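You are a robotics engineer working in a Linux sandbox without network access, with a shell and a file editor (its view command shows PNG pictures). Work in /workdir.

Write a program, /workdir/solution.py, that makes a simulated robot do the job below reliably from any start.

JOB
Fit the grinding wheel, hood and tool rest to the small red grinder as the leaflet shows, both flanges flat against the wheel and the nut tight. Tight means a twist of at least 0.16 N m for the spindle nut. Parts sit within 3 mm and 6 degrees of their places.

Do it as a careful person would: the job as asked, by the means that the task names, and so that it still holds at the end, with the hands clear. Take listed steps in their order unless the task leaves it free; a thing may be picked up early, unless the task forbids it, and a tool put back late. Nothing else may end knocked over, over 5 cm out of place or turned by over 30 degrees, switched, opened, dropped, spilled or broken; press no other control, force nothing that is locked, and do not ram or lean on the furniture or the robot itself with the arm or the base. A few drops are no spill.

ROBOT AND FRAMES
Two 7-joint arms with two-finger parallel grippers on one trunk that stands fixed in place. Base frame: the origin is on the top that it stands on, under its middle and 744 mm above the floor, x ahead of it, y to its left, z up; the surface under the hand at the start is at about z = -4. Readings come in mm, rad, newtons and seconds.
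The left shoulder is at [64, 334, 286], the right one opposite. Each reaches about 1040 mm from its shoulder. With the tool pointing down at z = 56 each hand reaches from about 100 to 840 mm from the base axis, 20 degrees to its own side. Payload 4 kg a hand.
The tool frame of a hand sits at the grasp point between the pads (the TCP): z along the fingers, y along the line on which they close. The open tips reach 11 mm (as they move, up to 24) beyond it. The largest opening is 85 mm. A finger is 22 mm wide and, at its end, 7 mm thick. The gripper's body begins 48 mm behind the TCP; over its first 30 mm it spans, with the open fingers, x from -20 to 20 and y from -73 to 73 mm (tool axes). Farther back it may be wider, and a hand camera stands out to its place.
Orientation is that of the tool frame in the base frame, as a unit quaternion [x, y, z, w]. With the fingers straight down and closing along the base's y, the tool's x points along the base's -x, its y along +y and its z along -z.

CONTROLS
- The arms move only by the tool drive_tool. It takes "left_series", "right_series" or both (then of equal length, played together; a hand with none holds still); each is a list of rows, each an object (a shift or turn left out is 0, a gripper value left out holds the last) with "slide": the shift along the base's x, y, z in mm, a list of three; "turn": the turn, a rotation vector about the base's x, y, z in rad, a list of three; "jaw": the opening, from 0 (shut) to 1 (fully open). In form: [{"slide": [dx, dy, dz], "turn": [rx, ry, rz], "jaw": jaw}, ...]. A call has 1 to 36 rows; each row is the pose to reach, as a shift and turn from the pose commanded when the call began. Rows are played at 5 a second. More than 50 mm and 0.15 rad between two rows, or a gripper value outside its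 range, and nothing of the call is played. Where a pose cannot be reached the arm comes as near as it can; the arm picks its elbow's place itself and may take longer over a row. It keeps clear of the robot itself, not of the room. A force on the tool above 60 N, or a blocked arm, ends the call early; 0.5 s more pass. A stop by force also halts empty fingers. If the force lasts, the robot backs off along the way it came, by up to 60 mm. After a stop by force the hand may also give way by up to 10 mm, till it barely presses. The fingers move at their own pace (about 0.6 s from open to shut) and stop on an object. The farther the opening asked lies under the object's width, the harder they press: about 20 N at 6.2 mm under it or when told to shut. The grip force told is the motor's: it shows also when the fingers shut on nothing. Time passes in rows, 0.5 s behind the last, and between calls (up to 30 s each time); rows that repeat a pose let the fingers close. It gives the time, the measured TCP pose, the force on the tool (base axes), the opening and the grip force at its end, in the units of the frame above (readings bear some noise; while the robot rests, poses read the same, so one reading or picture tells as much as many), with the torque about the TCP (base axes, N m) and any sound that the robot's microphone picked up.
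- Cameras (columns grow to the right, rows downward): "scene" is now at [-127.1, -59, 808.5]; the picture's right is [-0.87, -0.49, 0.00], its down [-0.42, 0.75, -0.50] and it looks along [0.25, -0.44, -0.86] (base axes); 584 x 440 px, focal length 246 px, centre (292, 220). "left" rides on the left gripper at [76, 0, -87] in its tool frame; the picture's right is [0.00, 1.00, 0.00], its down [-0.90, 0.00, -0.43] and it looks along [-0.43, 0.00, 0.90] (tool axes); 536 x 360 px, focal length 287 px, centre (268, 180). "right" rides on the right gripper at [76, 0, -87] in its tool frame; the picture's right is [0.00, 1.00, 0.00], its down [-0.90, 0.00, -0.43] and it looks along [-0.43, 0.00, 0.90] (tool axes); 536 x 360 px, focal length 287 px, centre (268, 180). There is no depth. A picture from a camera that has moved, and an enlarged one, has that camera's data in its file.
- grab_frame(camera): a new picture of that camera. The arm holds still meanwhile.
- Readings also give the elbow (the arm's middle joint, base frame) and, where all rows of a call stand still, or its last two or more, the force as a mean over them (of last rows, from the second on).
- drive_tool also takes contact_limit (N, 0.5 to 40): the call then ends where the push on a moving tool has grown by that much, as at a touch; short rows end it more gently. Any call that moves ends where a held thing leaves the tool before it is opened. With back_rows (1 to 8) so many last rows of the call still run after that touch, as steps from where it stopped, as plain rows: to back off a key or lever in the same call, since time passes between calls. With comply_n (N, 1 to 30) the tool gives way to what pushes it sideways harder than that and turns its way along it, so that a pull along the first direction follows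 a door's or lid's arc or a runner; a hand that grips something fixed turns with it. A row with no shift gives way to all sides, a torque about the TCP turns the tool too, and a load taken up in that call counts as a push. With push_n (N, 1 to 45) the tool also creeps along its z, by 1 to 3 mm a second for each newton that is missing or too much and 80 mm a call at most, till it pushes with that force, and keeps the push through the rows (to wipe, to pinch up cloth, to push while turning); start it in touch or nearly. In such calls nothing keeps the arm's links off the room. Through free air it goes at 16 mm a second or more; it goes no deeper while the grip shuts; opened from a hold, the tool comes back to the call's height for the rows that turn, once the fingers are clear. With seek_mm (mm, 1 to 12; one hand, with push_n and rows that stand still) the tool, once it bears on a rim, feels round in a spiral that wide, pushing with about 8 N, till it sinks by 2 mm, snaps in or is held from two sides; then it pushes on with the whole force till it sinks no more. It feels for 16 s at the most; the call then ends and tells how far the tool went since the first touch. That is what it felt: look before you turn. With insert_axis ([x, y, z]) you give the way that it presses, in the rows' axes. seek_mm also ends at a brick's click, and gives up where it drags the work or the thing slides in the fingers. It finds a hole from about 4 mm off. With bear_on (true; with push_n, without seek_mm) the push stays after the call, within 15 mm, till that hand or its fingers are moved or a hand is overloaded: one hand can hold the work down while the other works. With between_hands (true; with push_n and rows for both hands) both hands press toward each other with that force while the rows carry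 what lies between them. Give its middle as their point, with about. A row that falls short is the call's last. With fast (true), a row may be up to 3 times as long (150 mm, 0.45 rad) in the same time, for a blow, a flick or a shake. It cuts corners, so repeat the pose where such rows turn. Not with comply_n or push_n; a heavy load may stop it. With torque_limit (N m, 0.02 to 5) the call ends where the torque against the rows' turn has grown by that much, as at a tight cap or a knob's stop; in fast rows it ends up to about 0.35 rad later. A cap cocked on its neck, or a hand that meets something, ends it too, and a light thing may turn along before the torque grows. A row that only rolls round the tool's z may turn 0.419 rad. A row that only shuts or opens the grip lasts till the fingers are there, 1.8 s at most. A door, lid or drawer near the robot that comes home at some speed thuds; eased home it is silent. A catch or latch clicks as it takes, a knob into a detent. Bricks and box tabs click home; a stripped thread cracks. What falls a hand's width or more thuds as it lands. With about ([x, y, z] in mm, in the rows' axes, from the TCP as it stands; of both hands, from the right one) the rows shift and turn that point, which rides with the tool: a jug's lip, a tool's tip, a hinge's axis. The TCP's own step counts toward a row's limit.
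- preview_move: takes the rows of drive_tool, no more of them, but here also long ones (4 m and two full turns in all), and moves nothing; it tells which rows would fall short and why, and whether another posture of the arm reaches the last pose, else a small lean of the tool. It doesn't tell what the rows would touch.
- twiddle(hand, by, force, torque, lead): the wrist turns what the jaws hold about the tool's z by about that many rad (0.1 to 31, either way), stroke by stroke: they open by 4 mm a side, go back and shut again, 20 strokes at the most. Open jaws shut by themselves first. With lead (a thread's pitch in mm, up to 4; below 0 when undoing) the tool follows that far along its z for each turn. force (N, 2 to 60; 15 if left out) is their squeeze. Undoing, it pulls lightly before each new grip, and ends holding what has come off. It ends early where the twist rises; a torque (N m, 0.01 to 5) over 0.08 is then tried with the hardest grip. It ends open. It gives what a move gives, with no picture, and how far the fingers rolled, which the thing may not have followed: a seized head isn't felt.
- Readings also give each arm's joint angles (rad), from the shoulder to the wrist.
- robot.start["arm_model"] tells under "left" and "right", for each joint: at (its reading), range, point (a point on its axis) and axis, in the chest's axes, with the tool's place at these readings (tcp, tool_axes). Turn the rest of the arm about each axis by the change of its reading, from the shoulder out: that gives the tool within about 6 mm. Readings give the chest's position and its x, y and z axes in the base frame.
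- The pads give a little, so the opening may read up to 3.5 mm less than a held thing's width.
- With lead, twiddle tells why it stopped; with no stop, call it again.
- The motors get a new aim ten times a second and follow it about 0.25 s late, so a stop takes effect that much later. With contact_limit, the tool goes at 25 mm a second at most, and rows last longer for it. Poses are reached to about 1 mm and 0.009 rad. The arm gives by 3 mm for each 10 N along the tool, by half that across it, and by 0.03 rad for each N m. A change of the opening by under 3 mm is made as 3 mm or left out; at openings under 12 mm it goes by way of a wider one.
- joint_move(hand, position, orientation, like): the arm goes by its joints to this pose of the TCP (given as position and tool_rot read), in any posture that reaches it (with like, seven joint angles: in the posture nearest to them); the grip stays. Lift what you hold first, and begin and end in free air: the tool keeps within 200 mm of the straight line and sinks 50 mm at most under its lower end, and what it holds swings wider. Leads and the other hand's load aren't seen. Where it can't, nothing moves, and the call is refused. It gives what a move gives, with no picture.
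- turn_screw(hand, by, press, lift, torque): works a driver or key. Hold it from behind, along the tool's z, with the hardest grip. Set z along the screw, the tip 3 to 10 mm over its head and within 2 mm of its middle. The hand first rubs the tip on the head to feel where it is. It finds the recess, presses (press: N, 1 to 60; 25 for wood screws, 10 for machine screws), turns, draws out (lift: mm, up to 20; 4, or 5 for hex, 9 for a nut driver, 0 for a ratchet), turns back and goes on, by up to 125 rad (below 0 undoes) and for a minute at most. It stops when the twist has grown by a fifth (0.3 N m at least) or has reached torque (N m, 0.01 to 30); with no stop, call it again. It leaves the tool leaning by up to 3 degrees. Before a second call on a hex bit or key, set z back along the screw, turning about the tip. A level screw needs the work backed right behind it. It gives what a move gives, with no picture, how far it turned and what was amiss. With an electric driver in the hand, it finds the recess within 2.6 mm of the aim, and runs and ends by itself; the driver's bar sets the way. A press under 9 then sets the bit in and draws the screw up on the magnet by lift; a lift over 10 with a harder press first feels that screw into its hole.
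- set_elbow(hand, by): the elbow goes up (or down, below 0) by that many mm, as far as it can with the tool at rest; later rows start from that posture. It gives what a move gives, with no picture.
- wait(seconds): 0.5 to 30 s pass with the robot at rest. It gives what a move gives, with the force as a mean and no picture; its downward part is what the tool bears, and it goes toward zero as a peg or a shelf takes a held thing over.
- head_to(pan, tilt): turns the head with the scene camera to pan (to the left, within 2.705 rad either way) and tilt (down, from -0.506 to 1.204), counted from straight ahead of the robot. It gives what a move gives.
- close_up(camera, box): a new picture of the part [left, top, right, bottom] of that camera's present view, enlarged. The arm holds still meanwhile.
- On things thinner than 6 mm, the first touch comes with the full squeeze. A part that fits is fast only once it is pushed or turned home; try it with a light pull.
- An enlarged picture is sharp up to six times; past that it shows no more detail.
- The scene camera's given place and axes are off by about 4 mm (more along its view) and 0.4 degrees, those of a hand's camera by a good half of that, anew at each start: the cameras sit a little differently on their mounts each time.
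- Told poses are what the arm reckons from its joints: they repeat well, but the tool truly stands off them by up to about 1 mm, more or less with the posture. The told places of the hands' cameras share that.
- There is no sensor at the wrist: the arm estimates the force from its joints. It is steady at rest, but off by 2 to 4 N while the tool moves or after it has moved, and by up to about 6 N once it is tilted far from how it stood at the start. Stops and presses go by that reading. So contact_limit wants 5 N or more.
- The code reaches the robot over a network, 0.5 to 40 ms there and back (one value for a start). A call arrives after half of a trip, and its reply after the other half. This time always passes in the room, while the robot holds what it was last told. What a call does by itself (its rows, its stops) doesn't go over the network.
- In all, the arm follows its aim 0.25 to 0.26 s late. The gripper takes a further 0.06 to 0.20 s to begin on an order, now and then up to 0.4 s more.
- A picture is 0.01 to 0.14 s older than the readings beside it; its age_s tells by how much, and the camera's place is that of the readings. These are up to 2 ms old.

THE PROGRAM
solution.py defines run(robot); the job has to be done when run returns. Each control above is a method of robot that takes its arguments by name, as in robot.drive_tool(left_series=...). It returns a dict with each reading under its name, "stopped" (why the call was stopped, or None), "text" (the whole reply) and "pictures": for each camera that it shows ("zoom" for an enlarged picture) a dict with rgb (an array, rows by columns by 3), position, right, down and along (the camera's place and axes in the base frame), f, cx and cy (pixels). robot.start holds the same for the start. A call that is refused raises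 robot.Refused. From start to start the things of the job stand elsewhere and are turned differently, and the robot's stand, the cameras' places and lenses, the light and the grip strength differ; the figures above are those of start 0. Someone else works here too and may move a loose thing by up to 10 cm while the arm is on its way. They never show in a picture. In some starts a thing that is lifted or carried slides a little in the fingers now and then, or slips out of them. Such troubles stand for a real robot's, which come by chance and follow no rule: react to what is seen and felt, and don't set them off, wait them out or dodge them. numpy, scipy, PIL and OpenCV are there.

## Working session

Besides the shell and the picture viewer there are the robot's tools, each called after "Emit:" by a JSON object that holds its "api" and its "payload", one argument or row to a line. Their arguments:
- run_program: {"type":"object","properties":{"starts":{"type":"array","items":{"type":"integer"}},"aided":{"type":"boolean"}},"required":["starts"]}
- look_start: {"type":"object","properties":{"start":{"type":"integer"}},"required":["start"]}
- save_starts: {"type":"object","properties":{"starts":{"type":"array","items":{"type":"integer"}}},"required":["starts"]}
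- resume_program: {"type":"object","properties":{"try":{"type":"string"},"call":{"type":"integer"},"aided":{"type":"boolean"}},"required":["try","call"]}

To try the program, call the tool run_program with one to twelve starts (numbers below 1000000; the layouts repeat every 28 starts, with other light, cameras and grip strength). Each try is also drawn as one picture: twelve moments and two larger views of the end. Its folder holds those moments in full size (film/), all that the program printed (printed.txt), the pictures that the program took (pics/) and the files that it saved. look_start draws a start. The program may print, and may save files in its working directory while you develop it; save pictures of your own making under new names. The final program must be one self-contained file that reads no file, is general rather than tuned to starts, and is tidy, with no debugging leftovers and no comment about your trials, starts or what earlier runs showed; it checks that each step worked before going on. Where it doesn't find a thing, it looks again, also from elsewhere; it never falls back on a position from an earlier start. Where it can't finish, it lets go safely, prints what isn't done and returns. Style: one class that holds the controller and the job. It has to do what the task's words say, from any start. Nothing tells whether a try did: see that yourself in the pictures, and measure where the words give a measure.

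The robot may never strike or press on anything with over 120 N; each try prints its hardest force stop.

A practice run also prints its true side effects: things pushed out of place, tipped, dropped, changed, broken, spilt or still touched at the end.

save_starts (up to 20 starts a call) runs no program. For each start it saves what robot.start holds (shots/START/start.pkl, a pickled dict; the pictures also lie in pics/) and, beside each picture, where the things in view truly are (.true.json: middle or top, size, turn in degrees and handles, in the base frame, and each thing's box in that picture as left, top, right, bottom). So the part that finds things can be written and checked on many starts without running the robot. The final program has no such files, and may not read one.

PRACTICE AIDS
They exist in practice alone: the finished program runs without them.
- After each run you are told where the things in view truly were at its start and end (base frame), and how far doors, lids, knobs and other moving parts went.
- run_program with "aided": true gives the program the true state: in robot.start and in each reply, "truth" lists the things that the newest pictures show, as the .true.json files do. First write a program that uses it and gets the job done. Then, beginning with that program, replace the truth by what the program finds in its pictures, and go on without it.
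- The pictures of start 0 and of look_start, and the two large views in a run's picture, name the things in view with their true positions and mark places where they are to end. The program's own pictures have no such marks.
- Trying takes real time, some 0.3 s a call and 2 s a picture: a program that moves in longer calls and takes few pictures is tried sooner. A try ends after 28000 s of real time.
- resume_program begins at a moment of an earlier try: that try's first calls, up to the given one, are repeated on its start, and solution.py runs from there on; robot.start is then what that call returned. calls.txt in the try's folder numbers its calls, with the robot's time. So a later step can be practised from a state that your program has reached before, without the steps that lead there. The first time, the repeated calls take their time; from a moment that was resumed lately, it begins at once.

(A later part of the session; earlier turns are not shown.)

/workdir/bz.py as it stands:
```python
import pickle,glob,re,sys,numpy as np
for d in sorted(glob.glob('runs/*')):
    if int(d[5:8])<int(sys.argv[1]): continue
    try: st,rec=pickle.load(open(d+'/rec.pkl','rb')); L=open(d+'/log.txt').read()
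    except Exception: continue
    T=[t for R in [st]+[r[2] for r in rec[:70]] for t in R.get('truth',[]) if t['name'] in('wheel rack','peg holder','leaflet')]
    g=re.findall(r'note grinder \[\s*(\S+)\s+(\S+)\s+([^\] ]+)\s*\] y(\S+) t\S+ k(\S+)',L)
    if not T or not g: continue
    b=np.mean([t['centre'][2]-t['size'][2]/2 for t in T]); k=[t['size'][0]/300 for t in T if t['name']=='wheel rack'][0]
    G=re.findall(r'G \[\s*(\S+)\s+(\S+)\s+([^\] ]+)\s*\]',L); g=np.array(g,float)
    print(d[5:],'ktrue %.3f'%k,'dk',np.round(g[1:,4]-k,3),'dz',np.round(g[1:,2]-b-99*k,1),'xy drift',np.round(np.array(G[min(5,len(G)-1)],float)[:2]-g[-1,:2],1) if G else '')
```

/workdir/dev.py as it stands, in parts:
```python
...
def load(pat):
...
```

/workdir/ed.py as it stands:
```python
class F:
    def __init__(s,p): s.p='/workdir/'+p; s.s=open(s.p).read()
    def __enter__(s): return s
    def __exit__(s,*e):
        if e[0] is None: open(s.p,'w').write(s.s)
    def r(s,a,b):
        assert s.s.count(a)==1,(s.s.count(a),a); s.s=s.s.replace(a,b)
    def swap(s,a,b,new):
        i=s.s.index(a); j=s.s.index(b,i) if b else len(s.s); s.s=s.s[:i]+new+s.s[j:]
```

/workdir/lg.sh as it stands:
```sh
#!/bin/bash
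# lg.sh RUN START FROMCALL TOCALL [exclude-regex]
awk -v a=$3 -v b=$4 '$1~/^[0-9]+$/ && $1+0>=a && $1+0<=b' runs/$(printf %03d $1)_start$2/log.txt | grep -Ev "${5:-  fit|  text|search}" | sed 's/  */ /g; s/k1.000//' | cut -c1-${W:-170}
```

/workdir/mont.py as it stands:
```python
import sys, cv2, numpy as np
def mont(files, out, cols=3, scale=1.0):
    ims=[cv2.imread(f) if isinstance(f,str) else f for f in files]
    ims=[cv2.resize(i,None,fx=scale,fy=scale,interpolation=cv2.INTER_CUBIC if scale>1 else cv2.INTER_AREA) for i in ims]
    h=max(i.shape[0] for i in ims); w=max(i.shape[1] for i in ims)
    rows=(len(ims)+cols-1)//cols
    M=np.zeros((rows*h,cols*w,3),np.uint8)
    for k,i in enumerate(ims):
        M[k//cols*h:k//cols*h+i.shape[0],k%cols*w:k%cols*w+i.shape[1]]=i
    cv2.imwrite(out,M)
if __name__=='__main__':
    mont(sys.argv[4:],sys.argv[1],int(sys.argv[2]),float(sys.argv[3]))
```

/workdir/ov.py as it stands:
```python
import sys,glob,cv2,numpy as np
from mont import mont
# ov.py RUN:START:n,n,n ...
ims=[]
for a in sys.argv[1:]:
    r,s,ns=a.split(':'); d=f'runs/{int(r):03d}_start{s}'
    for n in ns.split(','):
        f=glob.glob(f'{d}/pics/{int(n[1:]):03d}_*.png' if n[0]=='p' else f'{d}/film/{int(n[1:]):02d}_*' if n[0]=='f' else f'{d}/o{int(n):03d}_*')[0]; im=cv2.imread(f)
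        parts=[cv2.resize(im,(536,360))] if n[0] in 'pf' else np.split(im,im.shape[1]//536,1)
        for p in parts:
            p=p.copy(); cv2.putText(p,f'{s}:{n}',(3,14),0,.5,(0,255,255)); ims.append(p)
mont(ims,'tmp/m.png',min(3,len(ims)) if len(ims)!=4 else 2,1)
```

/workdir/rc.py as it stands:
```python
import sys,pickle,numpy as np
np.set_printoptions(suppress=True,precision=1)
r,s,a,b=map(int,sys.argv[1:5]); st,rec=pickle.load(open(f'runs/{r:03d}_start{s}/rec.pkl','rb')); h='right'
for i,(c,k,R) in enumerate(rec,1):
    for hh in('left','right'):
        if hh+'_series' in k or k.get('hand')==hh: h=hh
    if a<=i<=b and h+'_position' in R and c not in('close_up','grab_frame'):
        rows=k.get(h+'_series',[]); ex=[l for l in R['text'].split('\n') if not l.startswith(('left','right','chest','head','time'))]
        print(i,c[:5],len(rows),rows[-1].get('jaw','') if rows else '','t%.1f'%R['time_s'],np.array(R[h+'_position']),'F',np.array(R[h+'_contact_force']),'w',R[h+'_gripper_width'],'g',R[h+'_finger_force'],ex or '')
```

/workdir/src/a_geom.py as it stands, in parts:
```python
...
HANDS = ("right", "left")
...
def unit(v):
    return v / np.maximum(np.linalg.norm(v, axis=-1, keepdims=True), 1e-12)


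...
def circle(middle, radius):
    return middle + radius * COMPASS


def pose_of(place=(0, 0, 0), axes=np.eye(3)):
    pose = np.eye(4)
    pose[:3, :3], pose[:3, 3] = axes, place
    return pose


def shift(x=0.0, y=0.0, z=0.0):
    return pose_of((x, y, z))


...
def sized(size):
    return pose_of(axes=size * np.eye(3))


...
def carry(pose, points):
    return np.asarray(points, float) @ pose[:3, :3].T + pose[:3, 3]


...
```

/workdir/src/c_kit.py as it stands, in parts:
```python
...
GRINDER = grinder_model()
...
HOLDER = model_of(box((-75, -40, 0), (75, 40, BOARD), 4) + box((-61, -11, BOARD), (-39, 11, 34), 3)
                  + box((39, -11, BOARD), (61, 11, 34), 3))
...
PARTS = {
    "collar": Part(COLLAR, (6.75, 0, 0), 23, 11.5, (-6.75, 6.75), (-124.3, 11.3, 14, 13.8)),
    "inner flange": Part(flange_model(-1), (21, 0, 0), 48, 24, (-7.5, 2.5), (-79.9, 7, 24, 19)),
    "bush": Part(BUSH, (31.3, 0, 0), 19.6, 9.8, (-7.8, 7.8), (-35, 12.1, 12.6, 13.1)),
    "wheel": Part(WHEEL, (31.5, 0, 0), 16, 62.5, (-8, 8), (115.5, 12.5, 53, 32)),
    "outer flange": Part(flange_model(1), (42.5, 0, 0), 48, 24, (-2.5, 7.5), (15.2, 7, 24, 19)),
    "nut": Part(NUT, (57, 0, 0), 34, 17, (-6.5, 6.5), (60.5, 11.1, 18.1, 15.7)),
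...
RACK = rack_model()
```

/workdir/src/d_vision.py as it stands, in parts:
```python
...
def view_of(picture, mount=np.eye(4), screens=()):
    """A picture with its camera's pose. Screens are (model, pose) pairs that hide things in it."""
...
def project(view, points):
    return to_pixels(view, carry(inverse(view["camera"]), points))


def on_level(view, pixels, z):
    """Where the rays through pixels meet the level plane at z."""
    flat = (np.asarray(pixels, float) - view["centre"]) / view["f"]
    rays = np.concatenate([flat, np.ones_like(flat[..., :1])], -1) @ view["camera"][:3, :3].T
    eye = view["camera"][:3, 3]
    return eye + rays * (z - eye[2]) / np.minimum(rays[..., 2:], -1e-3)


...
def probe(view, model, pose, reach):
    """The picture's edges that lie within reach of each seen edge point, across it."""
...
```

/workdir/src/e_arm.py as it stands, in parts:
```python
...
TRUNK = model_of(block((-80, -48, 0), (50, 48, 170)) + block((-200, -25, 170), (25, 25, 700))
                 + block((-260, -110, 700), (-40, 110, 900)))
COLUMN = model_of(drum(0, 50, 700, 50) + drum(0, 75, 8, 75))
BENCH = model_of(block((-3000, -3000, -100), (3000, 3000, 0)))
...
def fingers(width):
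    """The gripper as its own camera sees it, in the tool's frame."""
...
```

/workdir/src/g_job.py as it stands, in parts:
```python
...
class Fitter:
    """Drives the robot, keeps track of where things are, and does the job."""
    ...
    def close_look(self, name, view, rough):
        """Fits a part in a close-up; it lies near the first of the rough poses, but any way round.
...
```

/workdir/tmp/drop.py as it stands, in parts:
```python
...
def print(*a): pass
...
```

Emit:
{"api": "run_program", "payload": {
  "starts": [13,14],
  "aided": true
}}

```text
start 13: the program ran to its end; ended at 812 s after 523 calls; force stops 0; side effects: none; picture: runs/028_start13/film.png
truly, at the start (base frame, mm): spacer collar middle [191.0, -4.0, 15.0], turned 11.0 degrees; wheel flange middle [199.0, -44.0, 27.0], turned -169.0 degrees; reducing bush middle [208.0, -89.0, 13.0], turned 11.0 degrees; grinding wheel middle [237.0, -232.0, 64.0], turned 11.0 degrees; wheel flange middle [218.0, -139.0, 27.0], turned 11.0 degrees; tool rest middle [377.0, 493.0, 23.0], turned -101.0 degrees; wheel hood middle [149.0, 570.0, 64.0], turned -95.0 degrees; spindle nut middle [226.0, -180.0, 20.0], turned 11.0 degrees; leaflet middle [541.0, 115.0, 123.0], turned -90.0 degrees; burnt clutch shoe middle [295.0, 678.0, 4.0], turned -77.0 degrees; peg holder middle [204.0, 512.0, 11.0], turned -95.0 degrees; wheel rack middle [215.0, -122.0, 10.0], turned -79.0 degrees
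truly, at the end (base frame, mm): spacer collar middle [244.0, 156.0, 91.0], turned 6.0 degrees; wheel flange middle [246.0, 144.0, 91.0], turned -175.0 degrees; grinding wheel middle [247.0, 131.0, 90.0], turned 5.0 degrees; wheel flange middle [248.0, 119.0, 91.0], turned 5.0 degrees; tool rest middle [168.0, 123.0, 66.0], turned -84.0 degrees; wheel hood middle [267.0, 136.0, 98.0], turned -84.0 degrees; spindle nut middle [250.0, 107.0, 91.0], turned 6.0 degrees; wheel rack middle [215.0, -122.0, 10.0], turned -79.0 degrees; leaflet middle [541.0, 115.0, 123.0], turned -90.0 degrees
the tool rest has slipped
the tool rest has slipped

start 14: the program ran to its end; ended at 1202 s after 749 calls; force stops 0; side effects: none; picture: runs/028_start14/film.png
truly, at the start (base frame, mm): spacer collar middle [248.0, -303.0, 20.0], turned 15.0 degrees; wheel flange middle [259.0, -344.0, 32.0], turned -165.0 degrees; reducing bush middle [271.0, -389.0, 18.0], turned 15.0 degrees; grinding wheel middle [311.0, -533.0, 71.0], turned 15.0 degrees; wheel flange middle [285.0, -440.0, 32.0], turned 15.0 degrees; tool rest middle [342.0, 131.0, 28.0], turned 16.0 degrees; wheel hood middle [120.0, 192.0, 70.0], turned -67.0 degrees; spindle nut middle [296.0, -480.0, 25.0], turned 15.0 degrees; leaflet middle [510.0, -137.0, 139.0], turned -82.0 degrees; wheel rack middle [281.0, -423.0, 15.0], turned -75.0 degrees
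truly, at the end (base frame, mm): spacer collar middle [212.0, -155.0, 98.0], turned 1.0 degrees; wheel flange middle [213.0, -167.0, 98.0], turned -179.0 degrees; grinding wheel middle [213.0, -180.0, 97.0], turned 1.0 degrees; tool rest middle [356.0, 216.0, 15.0], turned 12.0 degrees; wheel hood middle [234.0, -180.0, 105.0], turned -89.0 degrees; peg holder middle [198.0, 166.0, 16.0], turned -66.0 degrees; burnt clutch shoe middle [306.0, 363.0, 9.0], turned -82.0 degrees; relined clutch shoe middle [162.0, 359.0, 9.0], turned -93.0 degrees; burnt clutch shoe middle [305.0, 438.0, 9.0], turned -89.0 degrees; relined clutch shoe middle [160.0, 434.0, 9.0], turned -84.0 degrees; relined clutch shoe middle [304.0, 512.0, 9.0], turned -102.0 degrees; knurled nut middle [312.0, 584.0, 5.0], turned -89.0 degrees
the tool rest has slipped
the tool rest has slipped
the tool rest has slipped
the tool rest has slipped
the tool rest is not where it should be
neither hand can take the tool rest to its place
neither hand can take the tool rest to its place
neither hand can take the tool rest to its place
neither hand can take the tool rest to its place
neither hand can take the tool rest to its place
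the tool rest cannot be fitted; not fitted: tool rest
```

```bash
cd /workdir && python bz.py 28; grep -h feel runs/028*/log.txt; for s in 13 14; do n=$(grep -m1 "PLAN tool" runs/028_start$s/log.txt | awk '{print $1}'); W=170 ./lg.sh 28 $s $n $((n+45)) '  text|search|close_|travel|  fit'; python rc.py 28 $s $((n+7)) $((n+16)); done
```

```text
028_start13 ktrue 0.970 dk [-0.016 -0.003 -0.007 -0.002] dz [4.3 1.3 2.1 1. ] xy drift [ 0.2 -0.6]
028_start14 ktrue 0.993 dk [ 0.013 -0.001 -0.002  0.001] dz [-1.9  1.3  1.6  1.1] xy drift [0.3 1.4]
  47    64 feel -1.1 [-0.3  0.7 -1.3] [-0.3  0.3 -0.1]
  45    62 feel -0.5 [-0.2 -1.2 -0.5] [-0.2  0.3  0.3]
 450 681 sight hood [246.8 131.9 89.5] y-84.4 t2.5 k0.968 ERR [1.9 1.1 1.9] true [267.0, 133.0, 98.0] yaw -84.0 tilt 2
 450 681 OFF hood 1.3 0.044 [-0.6 -0.3 -1.9]
 450 681 PLAN tool rest left final w46 c0.2 tips [ 0. 0. -14.9] z [-0. 0. -1.] x [-0. -1. 0.] tilts 5 0
 454 689 sight tool rest [376.5 493.3 44.3] y-101.0 t5.9 k0.968 ERR [ 1.9 -0.3 -1.9] true [377.0, 493.0, 23.0] yaw -101.0 tilt 0
 456 690 sight tool rest [376.7 493.7 44.2] y-101.1 t6.1 k0.968 ERR [ 2.1 0.1 -2. ] true [377.0, 493.0, 23.0] yaw -101.0 tilt 0
 468 729 held tool rest [-0.8 0.5 6.5] ERR [ 2. 0.7 -1.9] true [164.0, 123.0, 116.0] yaw -84.0 tilt 6 G [244.5 162.2 91.5] y-84.0 t0.0 k0.968
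 472 738 !! push_home the tool rest has slipped
 491 762 note tool rest [168.5 123.6 90.1] y-84.0 t2.7 k0.968 ERR [-0.6 0.4 0.8] true [168.0, 123.0, 66.0] yaw -84.0 tilt 0
 491 762 PLAN tool rest right final w46 c0.0 tips [ 0. 4.4 -20.3] z [ 0. 0.3 -1. ] x [0. 1. 0.3] tilts 12 15
 495 777 jm left park [362.6 525.2 850.5] [0.6 0. 0. 0.3 0. 1.8 0. ] [ 0.3 -0. 0.2 0.3 0. 1.8 0. ]
457 drive 1 0.6642978526048718 t690.7 [371.4 494.4  95.9] F [-0.3  1.3 -0.8] w 57.2 g 0.0 
458 drive 2  t693.0 [376.  494.2  50.4] F [-0.6  1.7 -0.8] w 57.2 g 0.0 
459 drive 1 0.0 t694.4 [375.7 494.3  51.1] F [-1.2  1.9 -0.8] w 46.4 g 38.3 
460 drive 5  t696.0 [376.6 494.3  82.9] F [ 0.1  2.2 -2.3] w 46.4 g 37.2 
461 drive 12  t699.0 [376.2 493.9 246.7] F [ 0.9  0.8 -2.9] w 46.4 g 37.0 
462 drive 36  t706.8 [381. 341. 246.] F [ 0.4  1.9 -3. ] w 46.4 g 37.2 
463 drive 36  t714.5 [323.1 216.8 246. ] F [-0.1  1.5 -1.7] w 46.4 g 37.8 
464 drive 36  t722.2 [228.2 141.5 246.3] F [ 1.   2.3 -1.5] w 46.4 g 38.3 
465 drive 21  t726.9 [167.2 123.1 247.1] F [ 0.4  0.7 -2. ] w 46.4 g 37.3 
466 drive 8  t729.1 [166.6 123.4 143.9] F [ 1.4  1.3 -1.7] w 46.4 g 37.9 
 519 840 sight hood [ 210.9 -180.3 96.1] y-88.9 t2.1 k0.994 ERR [-0.3 0.2 1.5] true [234.0, -180.0, 105.0] yaw -89.0 tilt 2
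 519 840 OFF hood 2.1 0.037 [ 0.4 -1. -2.3]
 519 840 PLAN tool rest left final w48 c0.0 tips [ 0. 4.4 -20.4] z [-0. 0.3 -1. ] x [-0. -1. -0.3] tilts 20 15
 523 849 jm right park [ 420.2 -330.3 850.6] [-0. 0. 0. 0.3 0. 1.8 0. ] [ 0. 0. -0.1 0.3 0. 1.8 -0. ]
 524 852 jm left use [317.4 78. 405.8] [-0.8 0.1 -0. 1.4 -0. 1.6 -0. ] [-0.8 0.1 -0. 1.4 0. 1.6 0. ]
 528 856 sight tool rest [341.1 130. 50.2] y15.9 t4.3 k0.994 ERR [-1.3 0.8 -1.7] true [342.0, 131.0, 28.0] yaw 16.0 tilt 0
 530 857 sight tool rest [341. 130.9 50.3] y16.1 t3.0 k0.994 ERR [-1.4 1.1 -1.6] true [342.0, 131.0, 28.0] yaw 16.0 tilt 0
 554 890 note tool rest [351.3 55. 17.8] y5.9 t74.3 k0.994 ERR [-0.1 -1.1 0.3] true [349.0, 79.0, 11.0] yaw 6.0 tilt 76
 554 890 PLAN tool rest left REGRASP [317.7 212.3 52.7] y0.0 t0.0  w48 c0.7 tips [-0. -3.5 -7.5] z [ 0. -0.7 -0.7] x [ 0. 0.7 -0.7] tilts 29 45
 558 904 sight tool rest [351.8 55.8 17.2] y5.7 t74.1 k0.994 ERR [ 0.6 -0.3 -0.3] true [349.0, 79.0, 11.0] yaw 6.0 tilt 76
 560 905 sight tool rest [352.1 56. 16.4] y5.7 t74.8 k0.994 ERR [ 0.8 -0. -0.9] true [349.0, 79.0, 11.0] yaw 6.0 tilt 76
526 drive 7 1.0 t855.2 [349.2  84.8 171.9] F [-0.2 -0.6  0.4] w 85.1 g 0.1 
527 drive 1  t856.0 [349.3  85.  172.3] F [-0.2 -0.5  0.6] w 85.1 g 0.1 
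529 drive 3 0.6787282962855689 t857.4 [345.3 114.6  92.8] F [-1.  -1.2  0.4] w 58.3 g 0.0 
531 drive 1 0.6787282962855689 t858.3 [345.4 116.2  93.5] F [-0.4 -0.7  1.1] w 58.3 g 0.1 
532 drive 2  t860.6 [340.9 129.5  50.4] F [-1.4 -1.7  1. ] w 58.3 g 0.1 
533 drive 1 0.0 t862.1 [340.9 129.5  50.6] F [-1.3 -1.5  0.8] w 47.5 g 38.5 
534 drive 5  t863.6 [341.  129.5  83.1] F [-1.5 -0.4 -1.3] w 47.5 g 38.7 
535 drive 12  t866.1 [340.7 130.  212.4] F [-1.1 -1.4  0.8] w 11.7 g 2.9 ['heard: thud', 'stopped in row 10 (left hand): the held thing left the tool; the commanded pose is now the measured one']
```

```bash
cd /workdir && python rc.py 28 13 469 473 | cut -c1-200;  W=170 ./lg.sh 28 13 496 530 '  text|search|close_|travel|  fit|jm'; python rc.py 28 13 503 512 | cut -c1-150; echo; W=170 ./lg.sh 28 14 561 700 '  text|search|close_|travel|  fit|jm|sight t'
```

```text
469 drive 2  t731.0 [166.5 122.9 122.8] F [ 2.4  2.3 -2.2] w 46.4 g 37.5 
470 drive 14  t732.5 [167.1 122.5 117.7] F [ 0.8  2.8 -0.9] w 46.4 g 37.3 ["stopped in row 5 (left hand): the force on the tool changed by as much as was asked; the commanded pose now lies on the row'
471 drive 3  t733.7 [167.2 122.3 117.7] F [ 0.9  5.8 14.9] w 46.4 g 37.4 
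472 drive 5  t737.7 [208.  128.1 104.2] F [ -2.  -18.1  -0.4] w 16.0 g 37.5 ['the left tool went since the first touch: [40.9, 6.0, -13.7]', 'stopped in row 5 (left hand): the held thing left the tool
473 drive 11  t740.2 [205.2 137.  190.9] F [0.7 1.9 0.2] w 0.0 g 19.8 ['stopped in row 7 (left hand): the held thing left the tool; the commanded pose is now the measured one']
 500 786 sight tool rest [167.5 123.7 90.4] y-84.0 t2.7 k0.968 ERR [-1.6 0.6 1.1] true [168.0, 123.0, 66.0] yaw -84.0 tilt 0
 502 788 sight tool rest [168.1 123.7 90.5] y-84.0 t2.0 k0.968 ERR [-0.7 0.6 1.2] true [168.0, 123.0, 66.0] yaw -84.0 tilt 0
 511 797 held tool rest [ 0.6 -0.8 1.2] ERR [-1.6 1.2 0.6] true [170.0, 122.0, 113.0] yaw -84.0 tilt 2 G [243.6 162.9 91.5] y-84.0 t0.0 k0.968
 514 803 push True [-0.2 -0.2 0.3] F [ 2.6 -0.4 6.6] ERR [-1.4 0.8 -0.1] true [168.0, 123.0, 67.0] yaw -84.0 tilt 2
 519 808 sight tool rest [167.2 123.8 88.6] y-84.0 t4.6 k0.968 ERR [-2.6 0.5 -0.6] true [168.0, 123.0, 66.0] yaw -84.0 tilt 0
 519 808 OFF tool rest 2.0 0.080 [-0.1 0.3 -1.4]
 523 812 cpu 68
503 drive 1 0.6642978526048718 t788.4 [157.  122.6 134.5] F [ 0.5  0.2 -2.7] w 56.4 g 0.0 
504 drive 2  t790.8 [167.3 123.6  91.4] F [ 1.6  1.1 -1.6] w 56.4 g 0.0 
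505 drive 1 0.0 t792.2 [167.3 123.7  91.6] F [ 1.6  1.1 -1.6] w 46.4 g 37.3 
506 drive 5  t793.7 [166.9 123.5 123.4] F [ 1.1  0.  -3. ] w 46.4 g 37.5 
507 drive 4  t795.1 [166.8 123.  177.1] F [ 1.3  0.4 -2.7] w 46.4 g 37.8 
508 drive 1  t795.9 [167.1 123.5 177.3] F [ 1.4  0.6 -2.9] w 46.4 g 37.5 
509 drive 3  t797.0 [167.6 122.5 138. ] F [ 0.8  0.2 -3.7] w 46.4 g 37.5 
512 drive 2  t798.9 [166.9 122.5 117.9] F [ 1.   0.1 -3.2] w 46.4 g 37.8 

 572 931 PLAN tool rest left final w48 c0.0 tips [ 0. 4.4 -20.4] z [ 0. 0.3 -1. ] x [0. 1. 0.3] tilts 15 15
 582 943 !! take the tool rest has slipped
 626 1004 note tool rest [232.9 124.8 -12.5] y-157.1 t170.8 k0.994 ERR [-122.4 -95. -3.8] true [356.0, 216.0, 15.0] yaw 12.0 tilt 66
 626 1004 PLAN tool rest left REGRASP [295.6 182.3 26.1] y180.0 t67.0  w12 c1.7 tips [ 4.8 0.5 -38.4] z [1. 0. 0.3] x [ 0.3 0. -1. ] tilts 73 38
 674 1080 note tool rest [187.8 228.6 10. ] y-156.1 t6.8 k0.994 ERR [-170.9 13.5 -28.7] true [356.0, 216.0, 15.0] yaw 12.0 tilt 66
 674 1080 !! plan neither hand can take the tool rest to its place
 692 1110 note tool rest [198.5 221.5 6.3] y113.4 t10.7 k0.994 ERR [-161.6 3.8 -32.2] true [356.0, 216.0, 15.0] yaw 12.0 tilt 66
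 692 1110 !! plan neither hand can take the tool rest to its place
```

```bash
cd /workdir && W=150 ./lg.sh 28 14 582 627 '  text|travel|jm|sight t' | sed 's/true.*//; s/_tool rest//' | head -30; grep "second_look_tool" runs/028_start1[34]/log.txt | head -4 | sed 's/  */ /g; s/true.*//' | cut -c17-
```

```text
 582 943 !! take the tool rest has slipped
 590 950 search 4.8s ['0.57', '0.56', '0.53', '0.51', '0.49']
 591 950 search 0.6s ['0.29', '0.28', '0.28', '0.28', '0.28']
 591 950 fit 94 close share 0.20 178 [351. 215.4 53.2] y16.4 t123.9 k0.994 f1348 ERR [-24.3 -5.2 51.5] 
 592 950 search 0.6s ['0.49', '0.48', '0.48', '0.46', '0.46']
 592 950 fit 95 close share 0.60 141 [247.2 141.7 61. ] y114.7 t13.7 k0.994 f1433 ERR [-111.7 -79.1 22.8] 
 593 950 search 0.6s ['0.51', '0.47', '0.46', '0.45', '0.41']
 593 950 fit 96 close share 0.56 162 [280.7 65.9 60.6] y-179.4 t19.0 k0.994 f1433 ERR [ -76.1 -157.9 22.9] 
 594 950 search 0.6s ['0.45', '0.45', '0.43', '0.42', '0.41']
 594 950 fit 97 close share 0.56 149 [238.5 120.4 26.5] y22.2 t13.7 k0.994 f1423 ERR [-120.2 -100.5 -11.8] 
 595 950 search 0.6s ['0.52', '0.49', '0.48', '0.48', '0.47']
 595 950 fit 98 close share 0.55 164 [196.3 224.5 40.6] y24.4 t15.6 k0.994 f1433 ERR [-161.3 2.2 2.6] 
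 596 950 search 0.6s ['0.47', '0.47', '0.47', '0.46', '0.46']
 596 950 fit 99 close share 0.51 159 [247.5 142.3 63.1] y114.9 t12.9 k0.994 f1433 ERR [-110.9 -78.5 24.8] 
 601 971 fit 100 second_look share 0.28 282 [236.5 117.6 -4.4] y-155.8 t171.1 k0.994 f695 min 0.27 ERR [-122.7 -96.5 4.3] 
 606 975 fit 101 second_look share 0.16 371 [282.7 66.3 61.4] y-179.3 t14.0 k0.994 f697 min 0.14 ERR [ -74. -155.5 23.1] 
 611 979 fit 102 second_look share 0.29 269 [236.1 117.4 10.8] y23.1 t9.5 k0.994 f701 min 0.24 ERR [-123.1 -101. -27.8] 
 615 984 search 4.5s ['0.50', '0.46', '0.45', '0.44', '0.43']
 616 984 search 0.6s ['0.47', '0.45', '0.40', '0.39', '0.38']
 616 984 fit 103 close share 0.40 216 [344.4 185.7 49.9] y85.1 t118.7 k0.994 f1372 ERR [-20.9 -11.5 46.4] 
 617 984 search 0.6s ['0.53', '0.52', '0.51', '0.50', '0.49']
 617 984 fit 104 close share 0.60 223 [376. 219.4 24.9] y13.7 t66.0 k0.994 f1423 ERR [-1.3 -1.7 0.2] 
 618 984 search 0.6s ['0.56', '0.55', '0.54', '0.54', '0.53']
 618 984 fit 105 close share 0.57 42 [157.2 223.2 4.6] y-58.5 t86.0 k0.994 f1433 ERR [-177.5 17.9 -12. ] 
 619 984 search 0.6s ['0.58', '0.54', '0.51', '0.51', '0.49']
 619 984 fit 106 close share 0.66 156 [239.1 103. 41.8] y20.6 t25.6 k0.994 f1302 ERR [-118. -102.7 5.2] 
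 620 984 search 0.6s ['0.61', '0.53', '0.52', '0.51', '0.51']
 620 984 fit 107 close share 0.34 177 [171.6 192.2 28.4] y-154.1 t64.1 k0.994 f1433 ERR [-194. -4.5 3. ] 
 621 984 search 0.6s ['0.51', '0.51', '0.47', '0.46', '0.45']
 621 984 fit 108 close share 0.39 156 [164.9 207.6 26.3] y23.3 t28.1 k0.994 f1433 ERR [-187.1 -18.9 -9.8] 
/log.txt: 77 118 fit 27 second_look_tool rest share 0.38 388 [376.7 493.4 45. ] y-100.9 t5.1 k0.968 f697 min 0.46 ERR [ 1.7 -0.2 -1.3] 
/log.txt: 491 762 fit 84 second_look_tool rest share 0.61 311 [168.5 123.6 90.1] y-84.0 t2.7 k0.968 f705 min 0.55 ERR [-0.6 0.4 0.8] 
/log.txt: 71 104 fit 24 second_look_tool rest share 0.11 237 [ 63.6 -21.3 66. ] y-87.8 t86.6 k0.994 f677 min 0.13 ERR [-302.3 -154. 36.6] 
/log.txt: 76 110 fit 25 second_look_tool rest share 0.37 327 [128.2 43.9 42.7] y-89.3 t14.9 k0.994 f701 min 0.21 ERR [-213.1 -93.2 -8.4] 
```

```bash
cd /workdir && python ov.py 28:14:p590,p615,104,106 28:13:27
```

```text
Traceback (most recent call last):
  File "/workdir/ov.py", line 8, in <module>
    f=glob.glob(f'{d}/pics/{int(n[1:]):03d}_*.png' if n[0]=='p' else f'{d}/film/{int(n[1:]):02d}_*' if n[0]=='f' else f'{d}/o{int(n):03d}_*')[0]; im=cv2.imread(f)
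      ~~~~~~~~~~~~~~~~~~~~~~~~~~~~~~~~~~~~~~~~~~~~~~~~~~~~~~~~~~~~~~~~~~~~~~~~~~~~~~~~~~~~~~~~~~~~~~~~~~~~~~~~~~~~~~~~~~~~~~~~~~~~~~~~~~~~~~~^^^
IndexError: list index out of range
```

View /workdir/tmp/m.png

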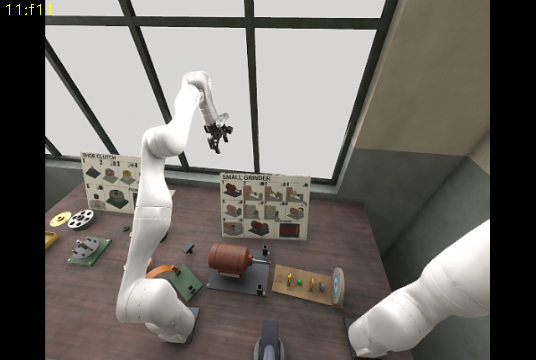

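```bash
cd /workdir && ls runs/028_start14/pics | wc -l; ls runs/028_start14/pics | tail -3; du -sh runs; df -h . | tail -1; python - <<'E'
from ed import F
with F('ov.py') as f:
    f.r("import sys,glob","import pickle,sys,glob")
    f.r("        f=glob.glob(f'{d}/pics/{int(n[1:]):03d}_*.png' if","        if n[0]=='p':\n            rec=pickle.load(open(d+'/rec.pkl','rb'))[1]; k=sum(1 for c in rec[:int(n[1:])] if c[2].get('pictures'))\n        f=glob.glob(f'{d}/pics/{k:03d}_*.png' if")
E
python ov.py 28:14:p590,p615,104,106 28:13:27
```

```text
398
803_left.png
804_zoom.json
804_zoom.png
1.3G	runs
/dev/vda        252G  2.7G   79G   4% /Traceback (most recent call last):
  File "/workdir/ov.py", line 10, in <module>
    f=glob.glob(f'{d}/pics/{k:03d}_*.png' if n[0]=='p' else f'{d}/film/{int(n[1:]):02d}_*' if n[0]=='f' else f'{d}/o{int(n):03d}_*')[0]; im=cv2.imread(f)
      ~~~~~~~~~~~~~~~~~~~~~~~~~~~~~~~~~~~~~~~~~~~~~~~~~~~~~~~~~~~~~~~~~~~~~~~~~~~~~~~~~~~~~~~~~~~~~~~~~~~~~~~~~~~~~~~~~~~~~~~~~~~~~~^^^
IndexError: list index out of range
```

```bash
cd /workdir && python - <<'E'
from ed import F
with F('ov.py') as f:
    f.r("f'{d}/pics/{k:03d}_*.png' if","sorted(glob.glob(d+'/pics/*.png'),key=lambda p:int(p.split('/')[-1].split('_')[0]))[k-1-sum(1 for c in rec if c[2].get('pictures'))] if")
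E
python ov.py 28:14:p590,p615,104,106 28:13:27
```

```text
(no output)
```

View /workdir/tmp/m.png

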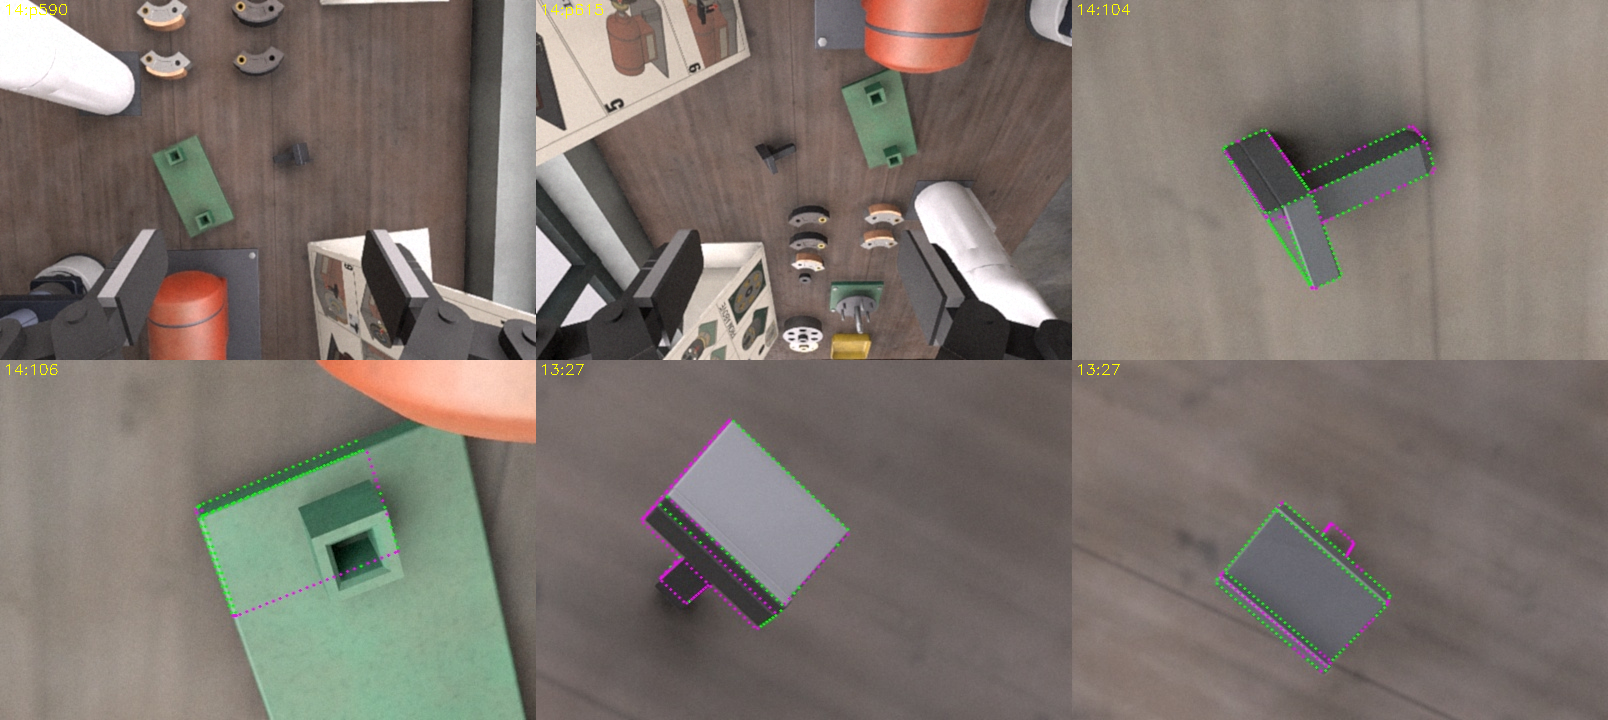

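```bash
cd /workdir && cat dev.py && cat > rv.py <<'E'
# rebuild views of an old run
import pickle,glob,re,functools
from dev import *
_MODELS = dict({n: p.model for n, p in PARTS.items()}, G=GRINDER, R=RACK, H=HOLDER, B=BENCH, T=TRUNK, C=COLUMN)
@functools.lru_cache(None)
def load(d):
    st,rec=pickle.load(open(d+'/rec.pkl','rb'))
    files=sorted(glob.glob(d+'/pics/*.png'),key=lambda p:int(p.split('/')[-1].split('_')[0]))
    calls=[i+1 for i,c in enumerate(rec) if c[2].get('pictures')]
    u=pickle.Unpickler(open(d+'/state_collar.pkl','rb')); u.persistent_load=_MODELS.get
    return rec,dict(zip(calls,files[-len(calls):])),u.load()[1]
def view_at(d,n):
    rec,files,S=load(d); c,k,R=rec[n-1]; p=dict(list(R['pictures'].values())[0]); p['rgb']=cv2.imread(files[n])[:,:,::-1]; cam=k['camera']
    st=next(r[2] for r in rec[n-1::-1] if 'right_position' in r[2])
    scr=[t for nm,t in S['things'].items() if nm!='bench' and nm not in PARTS]
    if cam in HANDS: scr.append((fingers(st[cam+'_gripper_width']),pose_of(st[cam+'_position'],Rotation.from_quat(st[cam+'_tool_rot']).as_matrix())))
    return dict(view_of(p,S['mount'][cam],scr),source=cam)
def truth_at(d,n,name):
    rec=load(d)[0]
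    for r in rec[n-1::-1]:
        T=[t for t in r[2].get('truth',[]) if t['name']==name]
        if T: return T
def fits(d,tag):
    for l in open(d+'/log.txt'):
        m=re.match(r'\s*(\d+)\s+\d+\s+fit (\d+) %s_(.*?) share (\S+) \d+ \[(.*?)\] y(\S+) t(\S+) .*?(?:ERR \[(.*?)\].*)?$'%tag,l)
        if m: yield int(m[1]),int(m[2]),m[3],float(m[4]),np.array(m[5].split(),float),float(m[6]),float(m[7]),np.array(m[8].split(),float) if m[8] else None
def overlay(view, items,k=1):
    im = np.ascontiguousarray((255 * (view['rgb'][:, :, ::-1] / 255.) ** .8).astype(np.uint8)); im=cv2.resize(im,None,fx=k,fy=k,interpolation=cv2.INTER_CUBIC)
    for model, pose in items:
        f = probe(view, model, pose, .5)
        if not f: continue
        ok = (f['weights'] * (np.abs(f['offsets']) < max(1, .25 * f['zoom']))).max(1)
        for p, o in zip(f['pixels']*k, ok): cv2.circle(im, tuple(((p - .5) * 16).astype(int).tolist()), 14, (0, 255, 0) if o > .4 else (255, 0, 255), -1, cv2.LINE_AA, 4)
    return im
def fitter(d):
    f=Fitter.__new__(Fitter); vars(f).update(load(d)[2]); return f
def redo_close(d,n,name,pos):
    f=fitter(d); z=view_at(d,n); f.enlarge=lambda *a: z; m=PARTS[name].model
    mid=on_level(z,np.array(z['rgb'].shape[1::-1])/2,max(pos[2]-(20 if name=='tool rest' else 0),f.bench+12) if name!='hood' else f.bench+55)
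    return f.close_look(name,z,[shift(*mid)@sized(f.size)@shift(*-m['middle'])])
E
cat > tmp/a.py <<'E'
from rv import *
import pickle
out=[]
for d in ['runs/024_start3','runs/024_start8','runs/027_start11','runs/027_start12','runs/028_start13','runs/028_start14']:
    for n,i,name,sh,pos,y,t,err in fits(d,'close'):
        if sh>0.4:
            c,z,poses=redo_close(d,n,name,pos); out.append((d,n,i,name,c,poses))
pickle.dump(out,open('tmp/close.pkl','wb')); print(len(out))
E
time PYTHONPATH=. python tmp/a.py
```

```text
import glob,pickle,cv2,numpy as np
from mont import mont
from scipy.spatial.transform import Rotation as Rot
np.set_printoptions(suppress=True,precision=2,linewidth=160)
def load(pat):
    out=[]
    for f in sorted(glob.glob(pat)):
        P=pickle.load(open(f,'rb')); P['rgb']=cv2.imdecode(P.pop('png'),1); P['file']=f
        c=P['cam']
        if c!='scene':
            P['tp']=np.array(P['state'][c+'_position']); P['tR']=Rot.from_quat(P['state'][c+'_tool_rot']).as_matrix(); P['w']=P['state'][c+'_gripper_width']
        out.append(P)
    return out
def bgr(P,g=1.0): return np.ascontiguousarray((255*(P['rgb'][:,:,::-1]/255.)**g).astype(np.uint8))
def _ray(P,uv):
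    d=P['along']+((uv[0]-P['cx'])*P['right']+(uv[1]-P['cy'])*P['down'])/P['f']; return d/np.linalg.norm(d)
def tri(*obs):
    A=np.zeros((3,3)); b=np.zeros(3)
    for P,uv in obs:
        d=_ray(P,uv); M=np.eye(3)-np.outer(d,d); A+=M; b+=M@P['position']
    return np.linalg.solve(A,b)
def onplane(P,uv,X,n):
    d=_ray(P,uv); n=np.array(n,float); return P['position']+d*((np.array(X)-P['position'])@n)/(d@n)
def loadpic(f):
    import json
    P={k:np.array(v) if isinstance(v,list) else v for k,v in json.load(open(f+'.json')).items()}
    P['rgb']=cv2.imread(f+'.png')[:,:,::-1].copy(); return P
import os
for _f in sorted(glob.glob('/workdir/src/[a-g]_*.py')): exec(compile(open(_f).read(),_f,'exec'))
def overlay(view,items,k=1.5,g=.8):
    im=cv2.resize(bgr(view,g),None,fx=k,fy=k,interpolation=cv2.INTER_CUBIC)
    for model,pose in items:
        f=probe(view,model,pose,.5)
        if not f: continue
        ok=(f['weights']*(np.abs(f['offsets'])<max(1,.25*f['zoom']))).max(1)
        for p,o in zip(f['pixels'],ok):
            cv2.circle(im,tuple(((p*k-.5)*16).astype(int)),18,(0,255,0) if o>.4 else (255,0,255),-1,cv2.LINE_AA,4)
    return im
import inspect,re
from scipy.spatial import cKDTree
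def _same(view,model,pose,pts):
    allp=outline(dict(model,solid=[]),carry(inverse(pose),view['camera'][:3,3]))[0]
    d,i=cKDTree(allp).query(pts)
    return np.where((d<.02)[:,None],allp[i],pts)
_s=open('/workdir/src/d_vision.py').read(); _s=_s[_s.index('def fit('):_s.index('def support(')]
_s=_s.replace('def fit(','def fitd(').replace('carry(pose, found["points"])','carry(pose,_same(view,_,pose,found["points"]))')
exec(_s)Traceback (most recent call last):
  File "/workdir/tmp/a.py", line 1, in <module>
    from rv import *
  File "/workdir/rv.py", line 3, in <module>
    from dev import *
  File "/workdir/dev.py", line 1, in <module>
    import glob,pickle,cv2,numpy as np
ModuleNotFoundError: No module named 'cv2'

real	0m0.030s
user	0m0.022s
sys	0m0.007s
```

```bash
cd /workdir && time python - < tmp/a.py; cat > tmp/b.py <<'E'
from rv import *
NM={'collar': 'spacer collar', 'inner flange': 'wheel flange', 'outer flange': 'wheel flange', 'bush': 'reducing bush', 'wheel': 'grinding wheel', 'nut': 'spindle nut', 'hood': 'wheel hood', 'tool rest': 'tool rest'}
D=[]
for d,n,i,name,c,poses in pickle.load(open('tmp/close.pkl','rb')):
    z=view_at(d,n); m=PARTS[name].model; mid=carry(poses[0],m['middle']); eye=z['camera'][:3,3]
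    T=truth_at(d,n,NM[name]) or []
    ok=any(np.linalg.norm(np.cross(t['centre']-eye,unit(mid-eye)))<6 and np.linalg.norm(t['centre']-mid)<25 for t in T)
    D.append((d,n,i,name,c,poses,ok))
pickle.dump(D,open('tmp/close2.pkl','wb'))
ims=[]
for d,n,i,name,c,poses,ok in D:
    if ok and name=='tool rest':
        z=view_at(d,n); im=overlay(z,[(PARTS[name].model,poses[0])],2); u,v=(2*project(z,carry(poses[0],PARTS[name].model['middle']))).astype(int)
        im=cv2.getRectSubPix(im,(520,520),(int(u),int(v))); cv2.putText(im,'%s %d %.2f'%(d[5:],n,c),(3,14),0,.5,(0,255,255)); ims.append(im)
print(len(D),sum(x[-1] for x in D),len(ims)); mont(ims[:6],'tmp/m.png',3,1)
E
python - < tmp/b.py
```

```text
172
172 39 13
real	2m20.349s
user	2m18.679s
sys	0m1.772s
```

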